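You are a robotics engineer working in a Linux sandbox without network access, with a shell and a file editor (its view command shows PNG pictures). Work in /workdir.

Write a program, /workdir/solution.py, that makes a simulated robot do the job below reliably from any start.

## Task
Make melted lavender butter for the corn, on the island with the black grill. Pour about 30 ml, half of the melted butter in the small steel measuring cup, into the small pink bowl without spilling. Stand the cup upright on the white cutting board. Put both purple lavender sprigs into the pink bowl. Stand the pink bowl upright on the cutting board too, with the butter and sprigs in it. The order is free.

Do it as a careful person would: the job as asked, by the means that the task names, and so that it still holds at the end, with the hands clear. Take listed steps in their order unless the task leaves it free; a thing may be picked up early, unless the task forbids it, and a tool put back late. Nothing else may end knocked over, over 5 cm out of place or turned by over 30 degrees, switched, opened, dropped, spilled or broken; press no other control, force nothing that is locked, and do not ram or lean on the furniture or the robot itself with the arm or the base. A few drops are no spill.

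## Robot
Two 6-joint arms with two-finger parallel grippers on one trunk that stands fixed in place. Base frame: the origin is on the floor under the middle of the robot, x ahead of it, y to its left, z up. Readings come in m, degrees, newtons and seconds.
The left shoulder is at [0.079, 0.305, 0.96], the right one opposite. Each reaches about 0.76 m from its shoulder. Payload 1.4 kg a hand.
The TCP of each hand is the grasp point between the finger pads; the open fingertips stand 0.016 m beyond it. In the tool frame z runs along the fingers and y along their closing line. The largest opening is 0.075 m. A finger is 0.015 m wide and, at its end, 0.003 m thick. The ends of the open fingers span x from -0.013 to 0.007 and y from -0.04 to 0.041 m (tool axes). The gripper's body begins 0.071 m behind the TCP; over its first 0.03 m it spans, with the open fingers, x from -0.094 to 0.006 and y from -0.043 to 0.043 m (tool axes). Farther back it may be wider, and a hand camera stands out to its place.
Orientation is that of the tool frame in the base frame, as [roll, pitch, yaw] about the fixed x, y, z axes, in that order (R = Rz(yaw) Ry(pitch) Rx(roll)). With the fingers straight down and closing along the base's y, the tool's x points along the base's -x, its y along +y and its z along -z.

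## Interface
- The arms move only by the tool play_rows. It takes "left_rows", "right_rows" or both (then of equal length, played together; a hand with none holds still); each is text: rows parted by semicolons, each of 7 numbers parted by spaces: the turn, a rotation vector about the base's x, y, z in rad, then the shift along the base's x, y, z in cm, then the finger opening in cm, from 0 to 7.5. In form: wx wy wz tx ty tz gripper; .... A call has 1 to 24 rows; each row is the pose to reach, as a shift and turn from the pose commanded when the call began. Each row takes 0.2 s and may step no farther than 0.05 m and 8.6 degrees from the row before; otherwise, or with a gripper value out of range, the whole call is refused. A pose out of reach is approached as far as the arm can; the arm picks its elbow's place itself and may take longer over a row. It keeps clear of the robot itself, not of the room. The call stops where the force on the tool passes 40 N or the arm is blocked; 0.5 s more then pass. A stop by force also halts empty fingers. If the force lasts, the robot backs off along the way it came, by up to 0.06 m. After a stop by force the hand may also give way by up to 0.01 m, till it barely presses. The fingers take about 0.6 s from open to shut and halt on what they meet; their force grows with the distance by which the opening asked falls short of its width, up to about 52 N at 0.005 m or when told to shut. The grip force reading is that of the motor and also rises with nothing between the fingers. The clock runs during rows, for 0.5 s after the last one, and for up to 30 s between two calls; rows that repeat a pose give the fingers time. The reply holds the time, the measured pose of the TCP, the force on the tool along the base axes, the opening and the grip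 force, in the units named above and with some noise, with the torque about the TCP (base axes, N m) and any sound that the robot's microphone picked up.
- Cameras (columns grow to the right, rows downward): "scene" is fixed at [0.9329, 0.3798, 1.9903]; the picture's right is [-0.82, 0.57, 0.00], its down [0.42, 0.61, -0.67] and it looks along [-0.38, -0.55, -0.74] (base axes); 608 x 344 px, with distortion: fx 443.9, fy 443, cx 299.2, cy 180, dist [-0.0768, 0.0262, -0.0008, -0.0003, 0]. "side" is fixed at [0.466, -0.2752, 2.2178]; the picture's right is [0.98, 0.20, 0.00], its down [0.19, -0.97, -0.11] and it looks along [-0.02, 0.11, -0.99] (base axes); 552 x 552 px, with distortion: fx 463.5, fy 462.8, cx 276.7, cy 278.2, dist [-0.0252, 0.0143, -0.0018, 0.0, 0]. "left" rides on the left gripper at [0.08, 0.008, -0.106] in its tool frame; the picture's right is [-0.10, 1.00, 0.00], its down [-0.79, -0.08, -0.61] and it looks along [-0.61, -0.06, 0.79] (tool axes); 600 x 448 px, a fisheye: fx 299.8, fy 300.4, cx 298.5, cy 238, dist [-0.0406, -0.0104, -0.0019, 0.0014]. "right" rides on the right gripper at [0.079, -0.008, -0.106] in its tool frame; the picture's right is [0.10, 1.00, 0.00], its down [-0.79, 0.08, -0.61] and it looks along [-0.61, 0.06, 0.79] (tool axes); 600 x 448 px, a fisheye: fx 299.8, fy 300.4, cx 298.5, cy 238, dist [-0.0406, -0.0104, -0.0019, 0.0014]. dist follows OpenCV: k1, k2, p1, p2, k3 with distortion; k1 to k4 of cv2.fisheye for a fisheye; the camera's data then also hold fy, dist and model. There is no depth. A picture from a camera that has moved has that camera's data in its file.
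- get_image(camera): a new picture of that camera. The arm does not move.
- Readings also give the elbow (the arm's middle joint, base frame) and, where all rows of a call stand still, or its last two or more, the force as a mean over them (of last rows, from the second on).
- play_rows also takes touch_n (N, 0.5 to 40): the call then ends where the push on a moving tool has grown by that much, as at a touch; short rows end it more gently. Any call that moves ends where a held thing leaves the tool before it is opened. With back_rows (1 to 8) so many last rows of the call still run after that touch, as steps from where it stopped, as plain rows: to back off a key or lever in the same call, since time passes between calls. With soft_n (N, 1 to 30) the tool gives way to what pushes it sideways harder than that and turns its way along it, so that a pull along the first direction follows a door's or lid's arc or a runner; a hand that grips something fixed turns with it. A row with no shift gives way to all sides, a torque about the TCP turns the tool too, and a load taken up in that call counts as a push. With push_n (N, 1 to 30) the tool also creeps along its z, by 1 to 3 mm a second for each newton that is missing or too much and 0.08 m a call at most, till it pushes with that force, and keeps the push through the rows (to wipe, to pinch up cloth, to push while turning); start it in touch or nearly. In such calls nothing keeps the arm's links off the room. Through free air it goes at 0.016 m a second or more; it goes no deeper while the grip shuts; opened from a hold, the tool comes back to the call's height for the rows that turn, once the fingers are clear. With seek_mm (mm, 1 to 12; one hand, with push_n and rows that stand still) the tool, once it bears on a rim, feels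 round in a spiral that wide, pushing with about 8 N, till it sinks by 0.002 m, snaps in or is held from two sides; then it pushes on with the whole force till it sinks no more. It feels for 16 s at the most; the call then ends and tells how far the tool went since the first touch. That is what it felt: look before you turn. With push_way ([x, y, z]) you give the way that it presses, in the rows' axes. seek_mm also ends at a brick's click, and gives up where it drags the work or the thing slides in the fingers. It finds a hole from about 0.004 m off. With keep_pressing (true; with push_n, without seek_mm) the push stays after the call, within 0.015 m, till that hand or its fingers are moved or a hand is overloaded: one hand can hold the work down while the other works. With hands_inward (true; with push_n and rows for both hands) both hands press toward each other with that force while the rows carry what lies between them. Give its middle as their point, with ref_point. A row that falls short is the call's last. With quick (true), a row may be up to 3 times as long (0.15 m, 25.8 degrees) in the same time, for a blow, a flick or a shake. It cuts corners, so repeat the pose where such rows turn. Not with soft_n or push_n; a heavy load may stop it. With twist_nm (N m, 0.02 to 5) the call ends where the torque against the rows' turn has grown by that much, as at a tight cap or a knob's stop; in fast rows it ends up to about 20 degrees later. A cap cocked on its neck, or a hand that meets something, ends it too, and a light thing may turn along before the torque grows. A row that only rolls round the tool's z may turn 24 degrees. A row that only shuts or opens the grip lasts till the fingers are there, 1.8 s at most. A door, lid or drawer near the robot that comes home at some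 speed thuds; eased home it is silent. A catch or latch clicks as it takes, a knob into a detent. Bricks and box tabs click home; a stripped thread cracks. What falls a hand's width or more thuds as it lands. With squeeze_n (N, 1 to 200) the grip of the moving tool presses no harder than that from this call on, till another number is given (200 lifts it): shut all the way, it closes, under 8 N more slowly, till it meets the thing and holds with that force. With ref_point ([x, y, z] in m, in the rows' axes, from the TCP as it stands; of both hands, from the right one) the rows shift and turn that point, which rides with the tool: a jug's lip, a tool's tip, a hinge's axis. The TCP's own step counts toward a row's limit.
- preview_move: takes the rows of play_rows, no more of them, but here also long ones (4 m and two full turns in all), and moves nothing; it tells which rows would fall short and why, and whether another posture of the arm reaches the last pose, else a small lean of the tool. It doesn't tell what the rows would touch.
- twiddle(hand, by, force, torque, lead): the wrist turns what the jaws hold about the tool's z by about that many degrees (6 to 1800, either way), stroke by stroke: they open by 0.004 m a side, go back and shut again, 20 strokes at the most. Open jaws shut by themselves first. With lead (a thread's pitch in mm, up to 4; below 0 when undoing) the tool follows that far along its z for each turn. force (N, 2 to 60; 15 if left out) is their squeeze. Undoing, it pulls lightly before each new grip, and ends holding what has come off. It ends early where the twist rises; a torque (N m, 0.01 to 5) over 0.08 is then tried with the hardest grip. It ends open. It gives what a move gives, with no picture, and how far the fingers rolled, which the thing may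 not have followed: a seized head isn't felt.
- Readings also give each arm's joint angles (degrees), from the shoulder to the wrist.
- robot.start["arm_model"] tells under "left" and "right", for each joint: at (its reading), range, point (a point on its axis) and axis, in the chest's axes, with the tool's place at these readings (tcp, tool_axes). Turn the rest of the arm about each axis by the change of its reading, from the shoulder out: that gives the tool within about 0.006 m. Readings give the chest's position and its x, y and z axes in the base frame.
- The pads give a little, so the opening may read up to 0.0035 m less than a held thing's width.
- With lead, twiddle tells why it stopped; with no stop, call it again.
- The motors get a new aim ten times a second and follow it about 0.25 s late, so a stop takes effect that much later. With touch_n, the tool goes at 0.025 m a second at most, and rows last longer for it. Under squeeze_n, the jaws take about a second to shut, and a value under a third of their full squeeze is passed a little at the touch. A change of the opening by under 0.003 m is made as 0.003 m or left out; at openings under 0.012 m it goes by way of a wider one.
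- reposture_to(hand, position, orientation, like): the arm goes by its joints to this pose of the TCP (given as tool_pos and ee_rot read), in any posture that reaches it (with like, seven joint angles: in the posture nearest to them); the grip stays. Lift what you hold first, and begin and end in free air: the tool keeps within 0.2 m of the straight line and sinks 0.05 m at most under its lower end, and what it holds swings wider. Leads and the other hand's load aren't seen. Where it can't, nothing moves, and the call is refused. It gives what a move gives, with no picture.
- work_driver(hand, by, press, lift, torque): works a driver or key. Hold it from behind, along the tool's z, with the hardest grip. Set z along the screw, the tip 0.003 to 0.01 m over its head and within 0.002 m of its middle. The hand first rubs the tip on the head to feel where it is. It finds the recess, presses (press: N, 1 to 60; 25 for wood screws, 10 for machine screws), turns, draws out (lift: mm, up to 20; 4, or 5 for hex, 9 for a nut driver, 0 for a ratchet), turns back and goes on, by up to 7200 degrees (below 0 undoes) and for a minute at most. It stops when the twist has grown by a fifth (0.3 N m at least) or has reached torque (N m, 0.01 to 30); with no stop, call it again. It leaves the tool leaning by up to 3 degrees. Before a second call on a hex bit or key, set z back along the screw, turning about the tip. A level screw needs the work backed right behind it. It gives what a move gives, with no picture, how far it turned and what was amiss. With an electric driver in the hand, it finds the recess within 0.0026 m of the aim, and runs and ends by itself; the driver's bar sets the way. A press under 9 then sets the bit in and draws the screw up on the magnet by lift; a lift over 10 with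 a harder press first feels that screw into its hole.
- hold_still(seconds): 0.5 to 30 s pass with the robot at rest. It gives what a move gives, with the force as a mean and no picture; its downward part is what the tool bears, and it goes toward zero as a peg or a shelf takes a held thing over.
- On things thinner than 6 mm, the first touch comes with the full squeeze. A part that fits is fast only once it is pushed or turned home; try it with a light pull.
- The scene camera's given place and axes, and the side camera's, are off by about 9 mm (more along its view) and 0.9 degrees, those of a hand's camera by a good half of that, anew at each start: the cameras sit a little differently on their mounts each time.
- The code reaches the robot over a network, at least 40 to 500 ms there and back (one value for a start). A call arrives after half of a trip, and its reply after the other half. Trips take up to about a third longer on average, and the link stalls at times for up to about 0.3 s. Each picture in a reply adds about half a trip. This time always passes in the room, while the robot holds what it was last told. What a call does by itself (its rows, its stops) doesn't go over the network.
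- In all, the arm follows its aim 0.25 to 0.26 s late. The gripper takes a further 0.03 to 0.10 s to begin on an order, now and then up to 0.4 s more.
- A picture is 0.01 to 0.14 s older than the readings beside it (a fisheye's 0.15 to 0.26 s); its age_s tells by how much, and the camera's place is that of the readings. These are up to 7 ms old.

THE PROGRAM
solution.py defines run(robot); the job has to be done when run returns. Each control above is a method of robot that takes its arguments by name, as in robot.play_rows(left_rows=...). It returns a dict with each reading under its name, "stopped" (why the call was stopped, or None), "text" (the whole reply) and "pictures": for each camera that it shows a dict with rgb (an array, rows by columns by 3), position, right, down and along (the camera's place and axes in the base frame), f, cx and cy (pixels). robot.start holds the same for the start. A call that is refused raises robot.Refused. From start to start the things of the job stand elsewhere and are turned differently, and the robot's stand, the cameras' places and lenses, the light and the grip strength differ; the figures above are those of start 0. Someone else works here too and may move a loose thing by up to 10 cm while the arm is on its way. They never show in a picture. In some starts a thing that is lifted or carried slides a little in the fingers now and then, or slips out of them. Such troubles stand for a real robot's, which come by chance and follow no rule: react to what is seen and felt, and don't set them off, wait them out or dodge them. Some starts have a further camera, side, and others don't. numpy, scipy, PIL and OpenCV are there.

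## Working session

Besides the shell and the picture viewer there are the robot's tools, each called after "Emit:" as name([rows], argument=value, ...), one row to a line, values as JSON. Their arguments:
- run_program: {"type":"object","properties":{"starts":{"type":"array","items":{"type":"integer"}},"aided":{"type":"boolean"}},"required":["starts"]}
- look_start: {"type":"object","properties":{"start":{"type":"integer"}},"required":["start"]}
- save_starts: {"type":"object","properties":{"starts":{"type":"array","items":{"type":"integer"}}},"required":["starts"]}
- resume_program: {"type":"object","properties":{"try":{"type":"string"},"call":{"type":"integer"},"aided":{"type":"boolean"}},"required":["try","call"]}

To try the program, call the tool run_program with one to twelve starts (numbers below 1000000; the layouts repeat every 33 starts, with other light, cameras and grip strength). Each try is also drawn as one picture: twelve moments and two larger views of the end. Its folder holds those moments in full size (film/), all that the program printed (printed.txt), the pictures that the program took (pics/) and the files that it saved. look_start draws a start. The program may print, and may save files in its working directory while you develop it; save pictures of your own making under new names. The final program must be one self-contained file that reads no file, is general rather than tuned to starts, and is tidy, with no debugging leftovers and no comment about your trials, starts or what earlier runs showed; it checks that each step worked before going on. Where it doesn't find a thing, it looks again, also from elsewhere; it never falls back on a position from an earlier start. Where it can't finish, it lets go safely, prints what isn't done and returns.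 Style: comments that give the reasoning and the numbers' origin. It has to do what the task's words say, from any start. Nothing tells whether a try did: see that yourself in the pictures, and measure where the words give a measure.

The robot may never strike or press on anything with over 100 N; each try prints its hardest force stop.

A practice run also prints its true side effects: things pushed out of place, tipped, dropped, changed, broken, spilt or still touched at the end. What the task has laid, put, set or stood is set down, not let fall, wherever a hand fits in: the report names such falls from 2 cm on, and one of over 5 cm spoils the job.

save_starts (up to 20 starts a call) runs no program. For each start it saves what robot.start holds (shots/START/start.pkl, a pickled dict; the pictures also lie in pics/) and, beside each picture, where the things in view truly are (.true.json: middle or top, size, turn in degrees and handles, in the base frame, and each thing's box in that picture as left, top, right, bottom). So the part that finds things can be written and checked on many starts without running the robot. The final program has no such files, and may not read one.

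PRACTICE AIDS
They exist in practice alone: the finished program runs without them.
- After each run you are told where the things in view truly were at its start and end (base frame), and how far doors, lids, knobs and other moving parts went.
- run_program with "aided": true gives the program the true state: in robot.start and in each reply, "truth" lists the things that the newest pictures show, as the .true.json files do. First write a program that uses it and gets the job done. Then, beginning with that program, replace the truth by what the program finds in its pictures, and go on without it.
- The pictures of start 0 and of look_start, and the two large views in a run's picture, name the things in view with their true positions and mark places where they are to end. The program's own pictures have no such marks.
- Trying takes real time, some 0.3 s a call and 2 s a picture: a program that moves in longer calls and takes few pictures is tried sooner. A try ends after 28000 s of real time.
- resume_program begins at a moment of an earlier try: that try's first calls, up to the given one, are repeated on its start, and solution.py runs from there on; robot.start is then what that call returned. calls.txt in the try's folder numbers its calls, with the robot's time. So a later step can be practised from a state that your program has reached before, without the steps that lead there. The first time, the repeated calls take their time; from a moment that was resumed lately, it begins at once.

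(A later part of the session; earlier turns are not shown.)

Emit:
run_program(starts=[424,425,426,427,428,429,430,431,432,433,436,440])

```text
start 424: the program ran to its end; ended at 378 s after 195 calls; force stops 0; side effects: none; picture: runs/044_start424/film.png
truly, at the start (base frame, m): measuring cup middle [0.442, -0.53, 0.946], turned -99.0 degrees; small bowl middle [0.484, -0.242, 0.957], turned 90.0 degrees; cutting board top [0.716, -0.452, 0.924], turned 90.0 degrees; lavender sprig middle [0.326, -0.182, 0.924], turned -172.0 degrees; pink bowl top [0.484, -0.242, 0.927], turned 90.0 degrees; lavender sprig middle [0.363, -0.21, 0.924], turned -180.0 degrees; teaspoon middle [0.325, -0.383, 0.928], turned -83.0 degrees; electric grill cord middle [0.449, 0.484, 0.93]; corn cob middle [0.428, 0.048, 1.077], turned -90.0 degrees; corn cob middle [0.504, 0.076, 1.076], turned 90.0 degrees; grill plate middle [0.542, 0.078, 1.048], turned 90.0 degrees; chicken thigh middle [0.603, 0.168, 1.066]; electric grill middle [0.542, 0.078, 0.98], turned 90.0 degrees; jar cap middle [0.525, -0.659, 1.032], turned 117.0 degrees; lavender jar middle [0.525, -0.659, 0.976], turned 117.0 degrees; tongs middle [0.647, 0.385, 0.935], turned -170.0 degrees
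truly, at the end (base frame, m): measuring cup middle [0.658, -0.494, 0.95], turned -72.0 degrees; small bowl middle [0.662, -0.293, 0.961], turned 64.0 degrees; cutting board top [0.716, -0.452, 0.924], turned 90.0 degrees; lavender sprig middle [0.668, -0.293, 0.964], turned -167.0 degrees; pink bowl top [0.662, -0.293, 0.931], turned 64.0 degrees; lavender sprig middle [0.661, -0.301, 0.97], turned 105.0 degrees; chicken drumstick middle [0.579, -0.004, 1.066]; chicken thigh middle [0.652, -0.009, 1.065]; electric grill cord middle [0.449, 0.484, 0.93]; corn cob middle [0.428, 0.048, 1.077], turned -90.0 degrees; cutting board middle [0.716, -0.452, 0.922], turned 89.0 degrees; corn cob middle [0.504, 0.076, 1.076], turned 90.0 degrees; grill plate middle [0.542, 0.078, 1.048], turned 90.0 degrees; chicken thigh middle [0.603, 0.168, 1.066]; electric grill middle [0.542, 0.078, 0.98], turned 90.0 degrees; chicken drumstick middle [0.659, 0.102, 1.066]

start 425: the program ran to its end; ended at 377 s after 205 calls; force stops 0; side effects: none; picture: runs/044_start425/film.png
truly, at the start (base frame, m): measuring cup middle [0.496, -0.538, 0.946], turned -77.0 degrees; small bowl middle [0.484, -0.292, 0.957], turned 90.0 degrees; cutting board top [0.716, -0.502, 0.924], turned 90.0 degrees; lavender sprig middle [0.345, -0.222, 0.924], turned 14.0 degrees; pink bowl top [0.484, -0.292, 0.927], turned 90.0 degrees; lavender sprig middle [0.363, -0.26, 0.924], turned -180.0 degrees; teaspoon middle [0.325, -0.433, 0.928], turned -83.0 degrees; electric grill cord middle [0.449, 0.434, 0.93]; corn cob middle [0.428, -0.002, 1.077], turned -90.0 degrees; electric grill plug middle [0.4, 0.633, 1.015], turned 0.0 degrees; corn cob middle [0.504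, 0.026, 1.076], turned 90.0 degrees; chicken thigh middle [0.603, 0.118, 1.066]; grill plate middle [0.542, 0.028, 1.048], turned 90.0 degrees; tongs middle [0.647, 0.335, 0.935], turned -170.0 degrees; electric grill middle [0.542, 0.028, 0.98], turned 90.0 degrees; jar cap middle [0.525, -0.709, 1.032], turned 117.0 degrees
truly, at the end (base frame, m): measuring cup middle [0.656, -0.596, 0.95], turned -69.0 degrees; small bowl middle [0.658, -0.321, 0.961], turned 107.0 degrees; cutting board top [0.716, -0.502, 0.924], turned 90.0 degrees; lavender sprig middle [0.652, -0.315, 0.963], turned 37.0 degrees; pink bowl top [0.658, -0.321, 0.931], turned 107.0 degrees; lavender sprig middle [0.666, -0.316, 0.965], turned -138.0 degrees; chicken thigh middle [0.652, -0.059, 1.065]; chicken drumstick middle [0.579, -0.054, 1.066]; electric grill cord middle [0.449, 0.434, 0.93]; corn cob middle [0.504, 0.026, 1.076], turned 90.0 degrees; corn cob middle [0.428, -0.002, 1.077], turned -90.0 degrees; grill plate middle [0.542, 0.028, 1.048], turned 90.0 degrees; chicken drumstick middle [0.659, 0.052, 1.066]; cutting board middle [0.716, -0.502, 0.922], turned 89.0 degrees; electric grill middle [0.542, 0.028, 0.98], turned 90.0 degrees; electric grill plug middle [0.4, 0.633, 1.015], turned 0.0 degrees

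start 426: the program ran to its end; ended at 435 s after 216 calls; force stops 0; side effects: none; picture: runs/044_start426/film.png
truly, at the start (base frame, m): measuring cup middle [0.45, -0.481, 0.946], turned 64.0 degrees; small bowl middle [0.484, -0.242, 0.957], turned 90.0 degrees; cutting board top [0.716, -0.452, 0.924], turned 90.0 degrees; lavender sprig middle [0.327, -0.155, 0.924], turned -180.0 degrees; pink bowl top [0.484, -0.242, 0.927], turned 90.0 degrees; lavender sprig middle [0.332, -0.228, 0.924], turned 138.0 degrees; teaspoon middle [0.325, -0.383, 0.928], turned -83.0 degrees; electric grill cord middle [0.449, 0.484, 0.93]; corn cob middle [0.428, 0.048, 1.077], turned -90.0 degrees; corn cob middle [0.504, 0.076, 1.076], turned 90.0 degrees; grill plate middle [0.542, 0.078, 1.048], turned 90.0 degrees; chicken thigh middle [0.603, 0.168, 1.066]; electric grill middle [0.542, 0.078, 0.98], turned 90.0 degrees; jar cap middle [0.525, -0.659, 1.032], turned 117.0 degrees; lavender jar middle [0.525, -0.659, 0.976], turned 117.0 degrees; tongs middle [0.647, 0.385, 0.935], turned -170.0 degrees
truly, at the end (base frame, m): measuring cup middle [0.682, -0.266, 0.95], turned 54.0 degrees; small bowl middle [0.665, -0.455, 0.961], turned 45.0 degrees; cutting board top [0.716, -0.452, 0.924], turned 90.0 degrees; lavender sprig middle [0.669, -0.442, 0.967], turned -155.0 degrees; pink bowl top [0.665, -0.455, 0.931], turned 45.0 degrees; lavender sprig middle [0.665, -0.454, 0.963], turned 95.0 degrees; cutting board middle [0.716, -0.452, 0.922], turned 89.0 degrees; jar cap middle [0.525, -0.659, 1.032], turned 117.0 degrees; electric grill cord middle [0.449, 0.484, 0.93]; lavender jar middle [0.525, -0.659, 0.976], turned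 117.0 degrees; corn cob middle [0.428, 0.048, 1.077], turned -90.0 degrees; corn cob middle [0.504, 0.076, 1.076], turned 90.0 degrees; grill plate middle [0.542, 0.078, 1.048], turned 90.0 degrees; chicken thigh middle [0.603, 0.168, 1.066]; electric grill middle [0.542, 0.078, 0.98], turned 90.0 degrees; large mug middle [0.626, -0.81, 0.982], turned -54.0 degrees

start 427: the program ran to its end; ended at 402 s after 212 calls; force stops 0; side effects: none; picture: runs/044_start427/film.png
truly, at the start (base frame, m): measuring cup middle [0.468, -0.285, 0.946], turned -118.0 degrees; small bowl middle [0.483, -0.054, 0.957], turned 4.0 degrees; cutting board top [0.716, -0.302, 0.924], turned 90.0 degrees; lavender sprig middle [0.31, -0.042, 0.924], turned -62.0 degrees; pink bowl top [0.483, -0.054, 0.927], turned 4.0 degrees; lavender sprig middle [0.373, -0.179, 0.924], turned 89.0 degrees; dish towel middle [0.449, -0.604, 0.938], its own corners [[0.524, -0.567, 0.934], [0.523, -0.638, 0.927], [0.542, -0.637, 0.939], [0.554, -0.59, 0.926]], 20% lying open; electric grill cord middle [0.449, 0.634, 0.93]; teaspoon middle [0.325, -0.233, 0.928], turned -83.0 degrees; jar cap middle [0.525, -0.509, 1.032], turned 117.0 degrees; lavender jar middle [0.525, -0.509, 0.976], turned 117.0 degrees; corn cob middle [0.428, 0.198, 1.077], turned -90.0 degrees; corn cob middle [0.504, 0.226, 1.076], turned 90.0 degrees; electric grill plug middle [0.4, 0.833, 1.015], turned 0.0 degrees; grill plate middle [0.542, 0.228, 1.048], turned 90.0 degrees; chicken thigh middle [0.603, 0.318, 1.066]
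truly, at the end (base frame, m): measuring cup middle [0.659, -0.457, 0.95], turned -115.0 degrees; small bowl middle [0.653, -0.299, 0.961], turned -21.0 degrees; cutting board top [0.716, -0.302, 0.924], turned 90.0 degrees; lavender sprig middle [0.658, -0.299, 0.963], turned -115.0 degrees; pink bowl top [0.653, -0.299, 0.931], turned -21.0 degrees; lavender sprig middle [0.655, -0.309, 0.967], turned 120.0 degrees; cutting board middle [0.716, -0.302, 0.922], turned 89.0 degrees; electric grill cord middle [0.449, 0.634, 0.93]; jar cap middle [0.525, -0.509, 1.032], turned 117.0 degrees; corn cob middle [0.428, 0.198, 1.077], turned -90.0 degrees; lavender jar middle [0.525, -0.509, 0.976], turned 117.0 degrees; teaspoon middle [0.325, -0.233, 0.928], turned -83.0 degrees; chicken drumstick middle [0.579, 0.146, 1.066]; chicken thigh middle [0.652, 0.141, 1.065]; corn cob middle [0.504, 0.226, 1.076], turned 90.0 degrees; electric grill plug middle [0.4, 0.833, 1.015], turned 0.0 degrees

start 428: the program ran to its end; ended at 394 s after 199 calls; force stops 0; side effects: none; picture: runs/044_start428/film.png
truly, at the start (base frame, m): measuring cup middle [0.453, 0.426, 0.946], turned -58.0 degrees; small bowl middle [0.484, 0.608, 0.957], turned 90.0 degrees; cutting board top [0.716, 0.398, 0.924], turned 90.0 degrees; lavender sprig middle [0.327, 0.698, 0.924], turned -169.0 degrees; pink bowl top [0.484, 0.608, 0.927], turned 90.0 degrees; lavender sprig middle [0.34, 0.617, 0.924], turned -44.0 degrees; teaspoon middle [0.325, 0.467, 0.928], turned -83.0 degrees; jar cap middle [0.525, 0.191, 1.032], turned 117.0 degrees; lavender jar middle [0.525, 0.191, 0.976], turned 117.0 degrees; dish towel middle [0.449, 0.096, 0.938], its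 own corners [[0.524, 0.133, 0.934], [0.523, 0.062, 0.927], [0.542, 0.063, 0.939], [0.554, 0.11, 0.926]], 20% lying open; large mug middle [0.626, 0.04, 0.982], turned -54.0 degrees
truly, at the end (base frame, m): measuring cup middle [0.69, 0.262, 0.95], turned -47.0 degrees; small bowl middle [0.664, 0.441, 0.961], turned 58.0 degrees; cutting board top [0.716, 0.398, 0.924], turned 90.0 degrees; lavender sprig middle [0.665, 0.441, 0.963], turned 160.0 degrees; pink bowl top [0.664, 0.441, 0.931], turned 58.0 degrees; lavender sprig middle [0.67, 0.445, 0.97], turned -109.0 degrees; jar cap middle [0.525, 0.191, 1.032], turned 117.0 degrees; cutting board middle [0.716, 0.398, 0.922], turned 89.0 degrees; lavender jar middle [0.525, 0.191, 0.976], turned 117.0 degrees; large mug middle [0.626, 0.04, 0.982], turned -54.0 degrees; dish towel middle [0.449, 0.096, 0.938], its own corners [[0.524, 0.133, 0.934], [0.523, 0.062, 0.927], [0.542, 0.063, 0.939], [0.554, 0.11, 0.926]], 20% lying open; teaspoon middle [0.325, 0.467, 0.928], turned -83.0 degrees; rubber spatula middle [1.021, 0.35, 0.924], turned -180.0 degrees
truly, parts that move: left island drawer slides from 0 (shut) to 370 (open) mm: 0 at the start, 0 to 0 on the way, 0 at the end

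start 429: the program ran to its end; ended at 374 s after 199 calls; force stops 0; side effects: none; picture: runs/044_start429/film.png
truly, at the start (base frame, m): measuring cup middle [0.478, -0.483, 0.946], turned -86.0 degrees; small bowl middle [0.484, -0.192, 0.957], turned 90.0 degrees; cutting board top [0.716, -0.402, 0.924], turned 90.0 degrees; lavender sprig middle [0.32, -0.194, 0.924], turned 44.0 degrees; pink bowl top [0.484, -0.192, 0.927], turned 90.0 degrees; lavender sprig middle [0.38, -0.239, 0.924], turned -85.0 degrees; teaspoon middle [0.325, -0.333, 0.928], turned -83.0 degrees; electric grill cord middle [0.449, 0.534, 0.93]; corn cob middle [0.428, 0.098, 1.077], turned -90.0 degrees; jar cap middle [0.525, -0.609, 1.032], turned 117.0 degrees; lavender jar middle [0.525, -0.609, 0.976], turned 117.0 degrees; dish towel middle [0.449, -0.704, 0.938], its own corners [[0.524, -0.667, 0.934], [0.523, -0.738, 0.927], [0.542, -0.737, 0.939], [0.554, -0.69, 0.926]], 20% lying open; corn cob middle [0.504, 0.126, 1.076], turned 90.0 degrees; chicken thigh middle [0.603, 0.218, 1.066]; grill plate middle [0.542, 0.128, 1.048], turned 90.0 degrees; electric grill plug middle [0.4, 0.733, 1.015], turned 0.0 degrees
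truly, at the end (base frame, m): measuring cup middle [0.651, -0.494, 0.95], turned -62.0 degrees; small bowl middle [0.659, -0.304, 0.961], turned 93.0 degrees; cutting board top [0.716, -0.402, 0.924], turned 90.0 degrees; lavender sprig middle [0.661, -0.304, 0.964], turned 70.0 degrees; pink bowl top [0.659, -0.304, 0.931], turned 93.0 degrees; lavender sprig middle [0.651, -0.302, 0.963], turned -104.0 degrees; cutting board middle [0.716, -0.402, 0.922], turned 89.0 degrees; electric grill cord middle [0.449, 0.534, 0.93]; jar cap middle [0.525, -0.609, 1.032], turned 117.0 degrees; corn cob middle [0.428, 0.098, 1.077], turned -90.0 degrees; lavender jar middle [0.525, -0.609, 0.976], turned 117.0 degrees; teaspoon middle [0.325, -0.333, 0.928], turned -83.0 degrees; corn cob middle [0.504, 0.126, 1.076], turned 90.0 degrees; chicken thigh middle [0.603, 0.218, 1.066]; grill plate middle [0.542, 0.128, 1.048], turned 90.0 degrees; electric grill plug middle [0.4, 0.733, 1.015], turned 0.0 degrees

start 430: the program ran to its end; ended at 376 s after 206 calls; force stops 0; side effects: none; picture: runs/044_start430/film.png
truly, at the start (base frame, m): measuring cup middle [0.453, -0.402, 0.946], turned -159.0 degrees; small bowl middle [0.484, -0.092, 0.957], turned 90.0 degrees; cutting board top [0.716, -0.302, 0.924], turned 90.0 degrees; lavender sprig middle [0.324, -0.119, 0.924], turned -18.0 degrees; pink bowl top [0.484, -0.092, 0.927], turned 90.0 degrees; lavender sprig middle [0.384, -0.088, 0.924], turned -80.0 degrees; dish towel middle [0.449, -0.604, 0.938], its own corners [[0.524, -0.567, 0.934], [0.523, -0.638, 0.927], [0.542, -0.637, 0.939], [0.554, -0.59, 0.926]], 20% lying open; teaspoon middle [0.325, -0.233, 0.928],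 turned -83.0 degrees; jar cap middle [0.525, -0.509, 1.032], turned 117.0 degrees; electric grill cord middle [0.449, 0.634, 0.93]; lavender jar middle [0.525, -0.509, 0.976], turned 117.0 degrees; corn cob middle [0.428, 0.198, 1.077], turned -90.0 degrees; corn cob middle [0.504, 0.226, 1.076], turned 90.0 degrees; grill plate middle [0.542, 0.228, 1.048], turned 90.0 degrees; chicken thigh middle [0.603, 0.318, 1.066]; electric grill plug middle [0.4, 0.833, 1.015], turned 0.0 degrees
truly, at the end (base frame, m): measuring cup middle [0.634, -0.433, 0.95], turned -106.0 degrees; small bowl middle [0.654, -0.243, 0.961], turned 86.0 degrees; cutting board top [0.716, -0.302, 0.924], turned 90.0 degrees; lavender sprig middle [0.655, -0.246, 0.964], turned -19.0 degrees; pink bowl top [0.654, -0.243, 0.931], turned 86.0 degrees; lavender sprig middle [0.667, -0.24, 0.964], turned 162.0 degrees; cutting board middle [0.716, -0.302, 0.922], turned 89.0 degrees; electric grill cord middle [0.449, 0.634, 0.93]; jar cap middle [0.525, -0.509, 1.032], turned 117.0 degrees; corn cob middle [0.428, 0.198, 1.077], turned -90.0 degrees; lavender jar middle [0.525, -0.509, 0.976], turned 117.0 degrees; teaspoon middle [0.325, -0.233, 0.928], turned -83.0 degrees; chicken thigh middle [0.652, 0.141, 1.065]; chicken drumstick middle [0.579, 0.146, 1.066]; corn cob middle [0.504, 0.226, 1.076], turned 90.0 degrees; grill plate middle [0.542, 0.228, 1.048], turned 90.0 degrees

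start 431: the program ran to its end; ended at 479 s after 223 calls; force stops 0; side effects: none; picture: runs/044_start431/film.png
truly, at the start (base frame, m): measuring cup middle [0.452, 0.531, 0.946], turned -3.0 degrees; small bowl middle [0.484, 0.708, 0.957], turned 90.0 degrees; cutting board top [0.716, 0.498, 0.924], turned 90.0 degrees; lavender sprig middle [0.328, 0.811, 0.924], turned -7.0 degrees; pink bowl top [0.484, 0.708, 0.927], turned 90.0 degrees; lavender sprig middle [0.347, 0.72, 0.924], turned 54.0 degrees; teaspoon middle [0.325, 0.567, 0.928], turned -83.0 degrees; jar cap middle [0.525, 0.291, 1.032], turned 117.0 degrees; lavender jar middle [0.525, 0.291, 0.976], turned 117.0 degrees; dish towel middle [0.449, 0.196, 0.938], its own corners [[0.524, 0.233, 0.934], [0.523, 0.162, 0.927], [0.542, 0.163, 0.939], [0.554, 0.21, 0.926]], 20% lying open
truly, at the end (base frame, m): measuring cup middle [0.717, 0.3, 0.95], turned -69.0 degrees; small bowl middle [0.668, 0.495, 0.961], turned 47.0 degrees; cutting board top [0.716, 0.498, 0.924], turned 90.0 degrees; lavender sprig middle [0.655, 0.487, 0.965], turned -10.0 degrees; pink bowl top [0.668, 0.495, 0.931], turned 47.0 degrees; lavender sprig middle [0.673, 0.5, 0.963], turned 21.0 degrees; cutting board middle [0.716, 0.498, 0.922], turned 89.0 degrees; jar cap middle [0.525, 0.291, 1.032], turned 117.0 degrees; lavender jar middle [0.525, 0.291, 0.976], turned 117.0 degrees; teaspoon middle [0.325, 0.567, 0.928], turned -83.0 degrees; chicken drumstick middle [0.579, 0.946, 1.066]; chicken thigh middle [0.652, 0.941, 1.065]; dish towel middle [0.449, 0.196, 0.938], its own corners [[0.524, 0.233, 0.934], [0.523, 0.162, 0.927], [0.542, 0.163, 0.939], [0.554, 0.21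, 0.926]], 20% lying open; large mug middle [0.626, 0.14, 0.982], turned -54.0 degrees
truly, parts that move: left island drawer slides from 0 (shut) to 370 (open) mm: 0 at the start, 0 to 0 on the way, 0 at the end

start 432: the program ran to its end; ended at 371 s after 202 calls; force stops 0; side effects: none; picture: runs/044_start432/film.png
truly, at the start (base frame, m): measuring cup middle [0.465, -0.468, 0.946], turned -10.0 degrees; small bowl middle [0.484, -0.242, 0.957], turned 90.0 degrees; cutting board top [0.716, -0.452, 0.924], turned 90.0 degrees; lavender sprig middle [0.328, -0.172, 0.924], turned 12.0 degrees; pink bowl top [0.484, -0.242, 0.927], turned 90.0 degrees; lavender sprig middle [0.38, -0.265, 0.924], turned 81.0 degrees; teaspoon middle [0.325, -0.383, 0.928], turned -83.0 degrees; electric grill cord middle [0.449, 0.484, 0.93]; corn cob middle [0.428, 0.048, 1.077], turned -90.0 degrees; corn cob middle [0.504, 0.076, 1.076], turned 90.0 degrees; grill plate middle [0.542, 0.078, 1.048], turned 90.0 degrees; chicken thigh middle [0.603, 0.168, 1.066]; electric grill middle [0.542, 0.078, 0.98], turned 90.0 degrees; jar cap middle [0.525, -0.659, 1.032], turned 117.0 degrees; lavender jar middle [0.525, -0.659, 0.976], turned 117.0 degrees; dish towel middle [0.449, -0.754, 0.938], its own corners [[0.524, -0.717, 0.934], [0.523, -0.788, 0.927], [0.542, -0.787, 0.939], [0.554, -0.74, 0.926]], 20% lying open
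truly, at the end (base frame, m): measuring cup middle [0.69, -0.27, 0.95], turned -2.0 degrees; small bowl middle [0.666, -0.414, 0.961], turned 6.0 degrees; cutting board top [0.716, -0.452, 0.924], turned 90.0 degrees; lavender sprig middle [0.668, -0.413, 0.964], turned -75.0 degrees; pink bowl top [0.666, -0.414, 0.931], turned 6.0 degrees; lavender sprig middle [0.679, -0.432, 0.971], turned 66.0 degrees; cutting board middle [0.716, -0.452, 0.922], turned 89.0 degrees; electric grill cord middle [0.449, 0.484, 0.93]; corn cob middle [0.428, 0.048, 1.077], turned -90.0 degrees; teaspoon middle [0.325, -0.383, 0.928], turned -83.0 degrees; corn cob middle [0.504, 0.076, 1.076], turned 90.0 degrees; chicken drumstick middle [0.579, -0.004, 1.066]; chicken thigh middle [0.652, -0.009, 1.065]; grill plate middle [0.542, 0.078, 1.048], turned 90.0 degrees; chicken thigh middle [0.603, 0.168, 1.066]; electric grill middle [0.542, 0.078, 0.98], turned 90.0 degrees

start 433: the program ran to its end; ended at 425 s after 208 calls; force stops 0; side effects: none; picture: runs/044_start433/film.png
truly, at the start (base frame, m): measuring cup middle [0.446, -0.481, 0.946], turned 92.0 degrees; small bowl middle [0.484, -0.292, 0.957], turned 90.0 degrees; cutting board top [0.716, -0.502, 0.924], turned 90.0 degrees; lavender sprig middle [0.326, -0.181, 0.924], turned -7.0 degrees; pink bowl top [0.484, -0.292, 0.927], turned 90.0 degrees; lavender sprig middle [0.34, -0.231, 0.924], turned -2.0 degrees; teaspoon middle [0.325, -0.433, 0.928], turned -83.0 degrees; electric grill cord middle [0.449, 0.434, 0.93]; corn cob middle [0.428, -0.002, 1.077], turned -90.0 degrees; electric grill plug middle [0.4, 0.633, 1.015], turned 0.0 degrees; corn cob middle [0.504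, 0.026, 1.076], turned 90.0 degrees; chicken thigh middle [0.603, 0.118, 1.066]; grill plate middle [0.542, 0.028, 1.048], turned 90.0 degrees; tongs middle [0.647, 0.335, 0.935], turned -170.0 degrees; electric grill middle [0.542, 0.028, 0.98], turned 90.0 degrees; jar cap middle [0.525, -0.709, 1.032], turned 117.0 degrees
truly, at the end (base frame, m): measuring cup middle [0.633, -0.504, 0.95], turned 136.0 degrees; small bowl middle [0.653, -0.327, 0.961], turned 82.0 degrees; cutting board top [0.716, -0.502, 0.924], turned 90.0 degrees; lavender sprig middle [0.657, -0.339, 0.964], turned -28.0 degrees; pink bowl top [0.653, -0.327, 0.931], turned 82.0 degrees; lavender sprig middle [0.64, -0.326, 0.965], turned 37.0 degrees; electric grill cord middle [0.449, 0.434, 0.93]; cutting board middle [0.716, -0.502, 0.922], turned 89.0 degrees; jar cap middle [0.525, -0.709, 1.032], turned 117.0 degrees; corn cob middle [0.428, -0.002, 1.077], turned -90.0 degrees; teaspoon middle [0.325, -0.433, 0.928], turned -83.0 degrees; electric grill plug middle [0.4, 0.633, 1.015], turned 0.0 degrees; lavender jar middle [0.525, -0.709, 0.976], turned 117.0 degrees; corn cob middle [0.504, 0.026, 1.076], turned 90.0 degrees; chicken drumstick middle [0.579, -0.054, 1.066]; chicken thigh middle [0.603, 0.118, 1.066]

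start 436: the program ran to its end; ended at 303 s after 164 calls; force stops 0; side effects: none; picture: runs/044_start436/film.png
truly, at the start (base frame, m): measuring cup middle [0.468, 0.447, 0.946], turned 163.0 degrees; small bowl middle [0.472, 0.735, 0.957], turned -87.0 degrees; cutting board top [0.716, 0.498, 0.924], turned 90.0 degrees; lavender sprig middle [0.327, 0.795, 0.924], turned -180.0 degrees; pink bowl top [0.472, 0.735, 0.927], turned -87.0 degrees; lavender sprig middle [0.316, 0.715, 0.924], turned 84.0 degrees; teaspoon middle [0.325, 0.567, 0.928], turned -83.0 degrees; jar cap middle [0.525, 0.291, 1.032], turned 117.0 degrees; lavender jar middle [0.525, 0.291, 0.976], turned 117.0 degrees; dish towel middle [0.449, 0.196, 0.938], its own corners [[0.524, 0.233, 0.934], [0.523, 0.162, 0.927], [0.542, 0.163, 0.939], [0.554, 0.21, 0.926]], 20% lying open
truly, at the end (base frame, m): measuring cup middle [0.624, 0.373, 0.95], turned 153.0 degrees; small bowl middle [0.418, 0.681, 0.957], turned -119.0 degrees; cutting board top [0.716, 0.498, 0.924], turned 90.0 degrees; lavender sprig middle [0.327, 0.795, 0.924], turned -180.0 degrees; pink bowl top [0.418, 0.681, 0.927], turned -119.0 degrees; lavender sprig middle [0.316, 0.722, 0.924], turned 86.0 degrees; teaspoon middle [0.325, 0.567, 0.928], turned -83.0 degrees; cutting board middle [0.716, 0.498, 0.922], turned 89.0 degrees; chicken drumstick middle [0.579, 0.946, 1.066]; chicken thigh middle [0.652, 0.941, 1.065]; jar cap middle [0.525, 0.291, 1.032], turned 117.0 degrees; lavender jar middle [0.525, 0.291, 0.976], turned 117.0 degrees; corn cob middle [0.504, 1.026, 1.076], turned 90.0 degrees; corn cob middle [0.428, 0.998, 1.077], turned -90.0 degrees; grill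 plate middle [0.542, 1.028, 1.048], turned 90.0 degrees; electric grill middle [0.542, 1.028, 0.98], turned 90.0 degrees
truly, parts that move: left island drawer slides from 0 (shut) to 370 (open) mm: 0 at the start, 0 to 0 on the way, 0 at the end
Could not put the sprigs into the bowl yet: the hand does not get into the bowl.
Could not put the sprigs into the bowl yet: the hand does not get at the sprig.
Could not stand the bowl on the board yet: no grasp on the bowl will do.
Could not stand the bowl on the board yet: no grasp on the bowl will do.
Could not put the sprigs into the bowl yet: the hand does not get at the sprig.
Could not put the sprigs into the bowl yet: the hand does not get at the sprig.
Could not stand the bowl on the board yet: no grasp on the bowl will do.
Could not stand the bowl on the board yet: no grasp on the bowl will do.
Could not put the sprigs into the bowl yet: the hand does not get at the sprig.
Could not stand the bowl on the board yet: no grasp on the bowl will do.
Not done: put the sprigs into the bowl.
Not done: stand the bowl on the board.

start 440: the program ran to its end; ended at 388 s after 223 calls; force stops 0; side effects: lavender sprig broken; picture: runs/044_start440/film.png
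truly, at the start (base frame, m): measuring cup middle [0.474, -0.272, 0.946], turned -104.0 degrees; small bowl middle [0.482, -0.064, 0.957], turned -90.0 degrees; cutting board top [0.716, -0.302, 0.924], turned 90.0 degrees; lavender sprig middle [0.328, -0.052, 0.924], turned 55.0 degrees; pink bowl top [0.482, -0.064, 0.927], turned -90.0 degrees; lavender sprig middle [0.393, -0.162, 0.924], turned -91.0 degrees; dish towel middle [0.449, -0.604, 0.938], its own corners [[0.524, -0.567, 0.934], [0.523, -0.638, 0.927], [0.542, -0.637, 0.939], [0.554, -0.59, 0.926]], 20% lying open; teaspoon middle [0.325, -0.233, 0.928], turned -83.0 degrees; jar cap middle [0.525, -0.509, 1.032], turned 117.0 degrees; electric grill cord middle [0.449, 0.634, 0.93]; lavender jar middle [0.525, -0.509, 0.976], turned 117.0 degrees; corn cob middle [0.428, 0.198, 1.077], turned -90.0 degrees; corn cob middle [0.504, 0.226, 1.076], turned 90.0 degrees; grill plate middle [0.542, 0.228, 1.048], turned 90.0 degrees; chicken thigh middle [0.603, 0.318, 1.066]; electric grill plug middle [0.4, 0.833, 1.015], turned 0.0 degrees
truly, at the end (base frame, m): measuring cup middle [0.658, -0.432, 0.95], turned -68.0 degrees; small bowl middle [0.651, -0.21, 0.961], turned -139.0 degrees; cutting board top [0.716, -0.302, 0.924], turned 90.0 degrees; lavender sprig middle [0.65, -0.21, 0.963], turned -10.0 degrees; pink bowl top [0.651, -0.21, 0.931], turned -139.0 degrees; lavender sprig middle [0.662, -0.209, 0.969], turned -136.0 degrees; cutting board middle [0.716, -0.302, 0.922], turned 89.0 degrees; electric grill cord middle [0.449, 0.634, 0.93]; chicken drumstick middle [0.579, 0.146, 1.066]; chicken thigh middle [0.652, 0.141, 1.065]; corn cob middle [0.428, 0.198, 1.077], turned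 -90.0 degrees; teaspoon middle [0.325, -0.233, 0.928], turned -83.0 degrees; jar cap middle [0.525, -0.509, 1.032], turned 117.0 degrees; corn cob middle [0.504, 0.226, 1.076], turned 90.0 degrees; lavender jar middle [0.525, -0.509, 0.976], turned 117.0 degrees; grill plate middle [0.542, 0.228, 1.048], turned 90.0 degrees
Could not put the sprigs into the bowl yet: the fingers hold nothing.
```

```bash
cd /workdir; ls; wc -l src/*.py; ls runs/044_start436 runs/044_start440; cat runs/044_start436/printed.txt | head -80
```

```text
dev
pics
runs
shots
solution.py
src
start0
   216 src/p1_geometry.py
    95 src/p2_world.py
   238 src/p3_arm.py
   158 src/p4a_view.py
   348 src/p4b_find.py
   137 src/p4c_eye.py
   261 src/p5_plans.py
   822 src/p6_job.py
  2275 total
runs/044_start436:
calls.txt
film
film.png
log.txt
my_v000.pkl
my_v001.pkl
my_v002.pkl
my_v003.pkl
my_v004.pkl
my_v005.pkl
my_v006.pkl
my_v007.pkl
my_v008.pkl
my_v009.pkl
my_v010.pkl
my_v011.pkl
my_v012.pkl
my_v013.pkl
my_v014.pkl
my_v015.pkl
my_v016.pkl
my_v017.pkl
my_v018.pkl
my_v019.pkl
my_v020.pkl
my_v021.pkl
my_v022.pkl
my_v023.pkl
my_v024.pkl
my_v025.pkl
my_v026.pkl
my_v027.pkl
my_v028.pkl
my_v029.pkl
my_v030.pkl
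my_v031.pkl
my_v032.pkl
my_v033.pkl
pics
printed.txt
solution.py

runs/044_start440:
calls.txt
film
film.png
log.txt
my_v000.pkl
my_v001.pkl
my_v002.pkl
my_v003.pkl
my_v004.pkl
my_v005.pkl
my_v006.pkl
my_v007.pkl
my_v008.pkl
my_v009.pkl
my_v010.pkl
my_v011.pkl
my_v012.pkl
my_v013.pkl
my_v014.pkl
my_v015.pkl
my_v016.pkl
my_v017.pkl
my_v018.pkl
my_v019.pkl
my_v020.pkl
my_v021.pkl
my_v022.pkl
my_v023.pkl
my_v024.pkl
my_v025.pkl
my_v026.pkl
my_v027.pkl
my_v028.pkl
my_v029.pkl
my_v030.pkl
my_v031.pkl
my_v032.pkl
my_v033.pkl
my_v034.pkl
my_v035.pkl
my_v036.pkl
my_v037.pkl
my_v038.pkl
my_v039.pkl
my_v040.pkl
my_v041.pkl
my_v042.pkl
pics
printed.txt
solution.py
Could not put the sprigs into the bowl yet: the hand does not get into the bowl.
Could not put the sprigs into the bowl yet: the hand does not get at the sprig.
Could not stand the bowl on the board yet: no grasp on the bowl will do.
Could not stand the bowl on the board yet: no grasp on the bowl will do.
Could not put the sprigs into the bowl yet: the hand does not get at the sprig.
Could not put the sprigs into the bowl yet: the hand does not get at the sprig.
Could not stand the bowl on the board yet: no grasp on the bowl will do.
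Could not stand the bowl on the board yet: no grasp on the bowl will do.
Could not put the sprigs into the bowl yet: the hand does not get at the sprig.
Could not stand the bowl on the board yet: no grasp on the bowl will do.
Not done: put the sprigs into the bowl.
Not done: stand the bowl on the board.
```

```bash
cd /workdir; cat src/p1_geometry.py src/p2_world.py
```

```text
import copy
from collections import Counter

import cv2
import numpy as np
from scipy.ndimage import gaussian_filter1d, map_coordinates
from scipy.spatial.transform import Rotation

# ---------------------------------------------------------------------------------------------
# Sizes of the things (m). They say what to look for; all places come from the pictures.
# ---------------------------------------------------------------------------------------------
TOP = 0.92                      # height of the island's worktop
BOARD_TOP = TOP + 0.004
BOARD_HALF = (0.15, 0.255)      # half the board's width and length
CUP_HEIGHT = 0.052
CUP_INSIDE = 0.036              # inner radius at the rim; the rolled bead stands out to 0.039
CUP_OUTSIDE = 0.039
HANDLE_HEIGHT = 0.05
HANDLE_END = 0.126              # from the cup's axis; the handle is flat, at the rim's height
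BOWL_HEIGHT = 0.074
BOWL_RADIUS = 0.0728
# (radius, height) of the middle of the bowl's wall, which is about 5 mm thick.
BOWL_WALL = np.array([(0.0, 0.004), (0.030, 0.004), (0.042, 0.014), (0.055, 0.029),
                      (0.063, 0.045), (0.0675, 0.060), (0.0705, 0.072)])
# Radius, height and ml of a pool of butter in the bowl, as the bowl's shape gives them.
POOL = np.array([(0.0, 0.007, 0), (0.021, 0.008, 2.5), (0.026, 0.008, 6), (0.0307, 0.0105, 10.5),
                 (0.033, 0.012, 18), (0.035, 0.0127, 26), (0.0382, 0.015, 37), (0.044, 0.021, 65),
                 (0.056, 0.035, 170)])
GRILL_HALF = (0.232, 0.176)     # at its foot; higher up it bulges by 0.01
GRILL_CORNER = 0.075            # radius of its corners
GRILL_TOP = TOP + 0.136
FOOD_TOP = TOP + 0.19           # corn and chicken on the grill
POST_TOP = TOP + 0.13           # the jar and the mug


class Trouble(Exception):
    """A step could not be done, or did not work."""


# ---------------------------------------------------------------------------------------------
# Poses are 4 x 4 matrices and angles are degrees. Nearly all functions also take whole arrays
# of them, so that the planner can weigh thousands of ways at once.
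# ---------------------------------------------------------------------------------------------
def turn(axis, degrees):
    """The turn about the x, y or z axis."""
    angle = np.radians(degrees)
    i, j = {"x": (1, 2), "y": (2, 0), "z": (0, 1)}[axis]
    pose = np.tile(np.eye(4), np.shape(angle) + (1, 1))
    pose[..., i, i] = pose[..., j, j] = np.cos(angle)
    pose[..., j, i] = np.sin(angle)
    pose[..., i, j] = -np.sin(angle)
    return pose


def shift(x=0.0, y=0.0, z=0.0):
    vector = np.stack(np.broadcast_arrays(x, y, z), -1)
    pose = np.tile(np.eye(4), vector.shape[:-1] + (1, 1))
    pose[..., :3, 3] = vector
    return pose


def make_pose(rotation, position):
    pose = np.eye(4)
    pose[:3, :3], pose[:3, 3] = rotation, position
    return pose


def small_pose(values):
    """A pose from a shift (m) and a rotation vector (degrees)."""
    return make_pose(Rotation.from_rotvec(np.radians(values[3:6])).as_matrix(), values[:3])


def inverse(pose):
    return np.linalg.inv(pose)


def apply(pose, points):
    """The points (n x 3), as each of the poses places them."""
    return np.asarray(points) @ np.swapaxes(pose[..., :3, :3], -1, -2) + pose[..., None, :3, 3]


def angle_between(a, b):
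    """The angle of the turn that leads from pose a to pose b."""
    trace = (a[..., :3, :3] * b[..., :3, :3]).sum((-1, -2))
    return np.degrees(np.arccos(np.clip((trace - 1) / 2, -1, 1)))


def mismatch(a, b):
    """How far (m) two poses are apart; a turn counts by what it moves a point 6 cm away."""
    return max(length((a - b)[:3, 3]), angle_between(a, b) / 1000)


def blend(a, b, shares):
    """Poses on the straight way from a to b."""
    shares = np.asarray(shares, float)[:, None]
    whole = Rotation.from_matrix(b[:3, :3] @ a[:3, :3].T).as_rotvec()
    poses = shift(*(a[:3, 3] + shares * (b[:3, 3] - a[:3, 3])).T)
    poses[:, :3, :3] = Rotation.from_rotvec(shares * whole).as_matrix() @ a[:3, :3]
    return poses


def heading(vector):
    return np.degrees(np.arctan2(vector[..., 1], vector[..., 0]))


def direction(degrees):
    return np.stack([np.cos(np.radians(degrees)), np.sin(np.radians(degrees))], -1)


def wrap(degrees):
    return (degrees + 180) % 360 - 180


def length(vector):
    return np.linalg.norm(vector, axis=-1)


def grid(*values):
    """All combinations of the values, as one flat array for each."""
    return [v.ravel() for v in np.meshgrid(*values, indexing="ij")]


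def ring(radius, height, count):
    return np.c_[radius * direction(np.arange(count) * 360 / count), np.full(count, height)]


# ---------------------------------------------------------------------------------------------
# The arm. Link lengths and ranges are those of robot.start["arm_model"], without its third
# joint, which is fixed. side is 1 for the right arm and -1 for the left, its mirror image.
# ---------------------------------------------------------------------------------------------
LOWEST = np.array([-148, -88, 2, -88, 2, -118.0])
HIGHEST = np.array([173, 118, 175, 88, 178, 118.0])
UPPER_ARM = 0.264
FOREARM = (0.245, 0.06)
WRIST_LINK = 0.074
TCP_FROM_WRIST = np.array([0.044, 0.0, 0.1663])     # in the tool's axes
FINGERS_DOWN = np.diag([-1.0, 1.0, -1.0, 1.0])
FINGERTIP = 0.016                                   # beyond the TCP


def shoulder(side):
    return np.array([0.06, -0.3 * side, 0.96])


def arm_frames(side, q):
    """The frames of elbow, wrist and tool at the joint angles q."""
    q = np.moveaxis(np.asarray(q, float), -1, 0)
    elbow = (shift(*shoulder(side)) @ turn("z", side * q[0]) @ shift(0.02) @ turn("y", q[1])
             @ shift(z=UPPER_ARM) @ turn("y", q[2] - 90))
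    wrist = elbow @ shift(FOREARM[0], 0, FOREARM[1]) @ turn("y", q[3] - 90) @ shift(z=-WRIST_LINK)
    tool = (wrist @ turn("x", side * (90 - q[4])) @ turn("z", -side * q[5]) @ FINGERS_DOWN
            @ shift(*TCP_FROM_WRIST))
    return elbow, wrist, tool


def tool_pose(side, q):
    return arm_frames(side, q)[2]


def joint_angles(side, pose):
    """The joint angles (elbow up) for a pose of the tool; nan where it is out of reach."""
    # The last two axes meet in the wrist point, which lies in the arm's upright plane.
    wrist = pose[..., :3, 3] - pose[..., :3, :3] @ TCP_FROM_WRIST - shoulder(side)
    swing = heading(wrist)
    rest = turn("z", -swing) @ pose @ FINGERS_DOWN
    pitch = np.arctan2(rest[..., 0, 2], rest[..., 2, 2])
    lean = np.arcsin(np.clip(rest[..., 1, 2], -1, 1))
    roll = np.arctan2(rest[..., 1, 0], rest[..., 1, 1])
    out = length(wrist[..., :2]) - 0.02 + WRIST_LINK * np.sin(pitch)
    up = wrist[..., 2] + WRIST_LINK * np.cos(pitch)
    span, forearm = np.hypot(out, up), np.hypot(*FOREARM)
    with np.errstate(invalid="ignore"):
        at_shoulder = np.arccos((UPPER_ARM**2 + span**2 - forearm**2) / (2 * UPPER_ARM * span))
        at_elbow = np.arccos((UPPER_ARM**2 + forearm**2 - span**2) / (2 * UPPER_ARM * forearm))
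    second = np.degrees(np.arctan2(out, up) - at_shoulder)
    third = 180 - np.degrees(at_elbow - np.arctan2(FOREARM[1], FOREARM[0]))
    return np.stack([side * swing, second, third, np.degrees(pitch) + 180 - second - third,
                     90 + side * np.degrees(lean), -side * np.degrees(roll)], -1)


def hand_balls(opening):
    """Balls (x, y, z, radius in the tool's axes) that wrap the fingers, gripper and camera."""
    # A finger is a triangular plate that widens towards -x and thickens outward.
    finger = ((0.014, 0.002, (0.004, -0.006)), (0.0, 0.003, (0.003, -0.008, -0.018)),
              (-0.02, 0.006, (0.0, -0.017, -0.034)), (-0.045, 0.013, (-0.007, -0.03, -0.05)),
              (-0.068, 0.013, (-0.007, -0.035, -0.06, -0.085)))
    balls = [(x, sign * (opening / 2 + r), z, r)
             for z, r, xs in finger for x in xs for sign in (-1, 1)]
    balls += [(x, y, -0.085, 0.015) for x in (-0.009, -0.044, -0.079) for y in (-0.028, 0, 0.028)]
    balls += [(-0.044, 0, z, 0.032) for z in (-0.115, -0.14, -0.166)]
    balls += [(x, 0, -0.118, 0.008) for x in (0.005, 0.03, 0.055)] + [(0.085, 0, -0.118, 0.022)]
    return np.array(balls)


TIP_BALLS = 10      # so many of the first hand balls make the fingertips, which do the touching


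def arm_balls(side, q, opening):
    """Centres and radii of the balls that wrap hand, wrist and forearm at joint angles q."""
    elbow, wrist, tool = arm_frames(side, q)
    hand = hand_balls(opening)
    centres = np.concatenate([
        apply(tool, hand[:, :3]),
        apply(wrist, [(0.06, 0, 0), (0.04, 0, 0.04), (0, 0, WRIST_LINK)]),
        apply(elbow, [(0.17, 0, 0.055), (0.09, 0, 0.05)])], -2)
    return centres, np.r_[hand[:, 3], 0.045, 0.035, 0.045, 0.04, 0.04]


# Balls that wrap the things that are carried, in their own frames: the origin is under the
# middle of a vessel, with x along the cup's handle, or in the middle of a sprig, with x along it.
CUP_BALLS = np.r_[np.c_[ring(0.030, 0.006, 10), np.full(10, 0.006)],
                  np.c_[ring(0.033, 0.026, 10), np.full(10, 0.005)],
                  np.c_[ring(0.036, 0.049, 14), np.full(14, 0.004)],
                  [(x, y, 0.05, 0.004) for x in (0.06, 0.08, 0.1, 0.122) for y in (-0.006, 0.006)]]
BOWL_BALLS = np.concatenate([np.c_[ring(r, z, 18), np.full(18, 0.004)] for r, z in BOWL_WALL[1:]])
SPRIG_BALLS = np.array([(x, 0, 0, 0.004) for x in np.linspace(-0.053, 0.053, 7)])


# ---------------------------------------------------------------------------------------------
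# What stands on the island, and how far points are from it.
# ---------------------------------------------------------------------------------------------
def _solid(sideways, above):
    """The distance to an upright solid, from those to its side and its top."""
    return (np.hypot(np.maximum(sideways, 0), np.maximum(above, 0))
            + np.minimum(np.maximum(sideways, above), 0))


def from_post(points, centre, radius, top):
    return _solid(length(points[..., :2] - centre) - radius, points[..., 2] - top)


def from_block(points, centre, yaw, half, corner, top):
    along, across = direction(yaw), direction(yaw + 90)
    offset = points[..., :2] - centre
    outline = _solid(np.abs(offset @ along) - half[0] + corner,
                     np.abs(offset @ across) - half[1] + corner) - corner
    return _solid(outline, points[..., 2] - top)


def from_line(points, a, b):
    a, b = np.asarray(a), np.asarray(b)
    share = np.clip((points - a) @ (b - a) / ((b - a) @ (b - a)), 0, 1)
    return length(points - a - share[..., None] * (b - a))


def from_wall(points, pose, profile):
    """The distance to the wall of an upright vessel with that (radius, height) profile."""
    section = np.stack([length(points[..., :2] - pose[:2, 3]), points[..., 2] - pose[2, 3]], -1)
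    return np.min([from_line(section, a, b) for a, b in zip(profile, profile[1:])], 0)


def from_sprigs(points, sprigs):
    lines = [from_line(points, *apply(sprig, SPRIG_BALLS[[0, -1], :3])) for sprig in sprigs]
    return np.min([np.ones(points.shape[:-1]), *lines], 0)


def board_pose(board):
    return shift(board[0], board[1], BOARD_TOP) @ turn("z", board[2])


def inside_board(points, board):
    """How far the points lie inside the outline of a board at x, y, yaw."""
    offset = points[..., :2] - board[:2]
    return np.minimum(BOARD_HALF[0] - np.abs(offset @ direction(board[2])),
                      BOARD_HALF[1] - np.abs(offset @ direction(board[2] + 90)))


def inside_grill(points, grill):
    return -from_block(points, grill[:2], grill[2], GRILL_HALF, GRILL_CORNER, np.inf)


class World:
    """Where the things were last seen."""

    def __init__(self):
        self.at = {}                    # the poses of "cup" and "bowl", unless they are in the hand
        self.sprigs = []                # the poses of those that lie loose
        self.laid = []                  # the headings of those in the bowl
        self.board = self.grill = None  # x, y, yaw
        self.edge = None                # x of the island's near edge
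        self.posts = []                 # other tall things: x, y, radius, top
        self.unsure = True              # while so, the arm keeps above all that stands about

    def footing(self, point):
        """The height of what a thing stands on there."""
        return BOARD_TOP if inside_board(point, self.board) > 0 else TOP

    def distance(self, points, without=()):
        """From each point to the nearest thing, leaving out those that are named."""
        found = [np.ones(points.shape[:-1])]
        if "top" not in without:
            found.append(points[..., 2] - BOARD_TOP)
        if self.unsure:
            # The island begins just ahead of the hands as they stand at the start.
            found.append(_solid(0.32 - points[..., 0], points[..., 2] - POST_TOP))
        if self.grill is not None:
            place = (self.grill[:2], self.grill[2])
            found.append(from_block(points, *place, GRILL_HALF, GRILL_CORNER, GRILL_TOP - 0.01)
                         - 0.01)
            found.append(from_block(points, *place, (0.16, 0.15), 0.03, FOOD_TOP))
        if "bowl" in self.at and "bowl" not in without:
            found.append(from_wall(points, self.at["bowl"], BOWL_WALL) - 0.0025)
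        if "cup" in self.at and "cup" not in without:
            # The butter counts as solid: no finger is to dip into it.
            wall = [(0.0, 0.02), (0.037, 0.02), (0.037, 0.0), (0.037, CUP_HEIGHT - 0.002)]
            found.append(from_wall(points, self.at["cup"], np.array(wall)) - 0.002)
        if "cup" in self.at:
            ends = apply(self.at["cup"], [(0.046, 0, 0.046), (HANDLE_END - 0.006, 0, 0.046)])
            found.append(from_line(points, *ends) - 0.009)
        found += [from_post(points, post[:2], *post[2:]) for post in self.posts]
        return np.min(found, 0)
```

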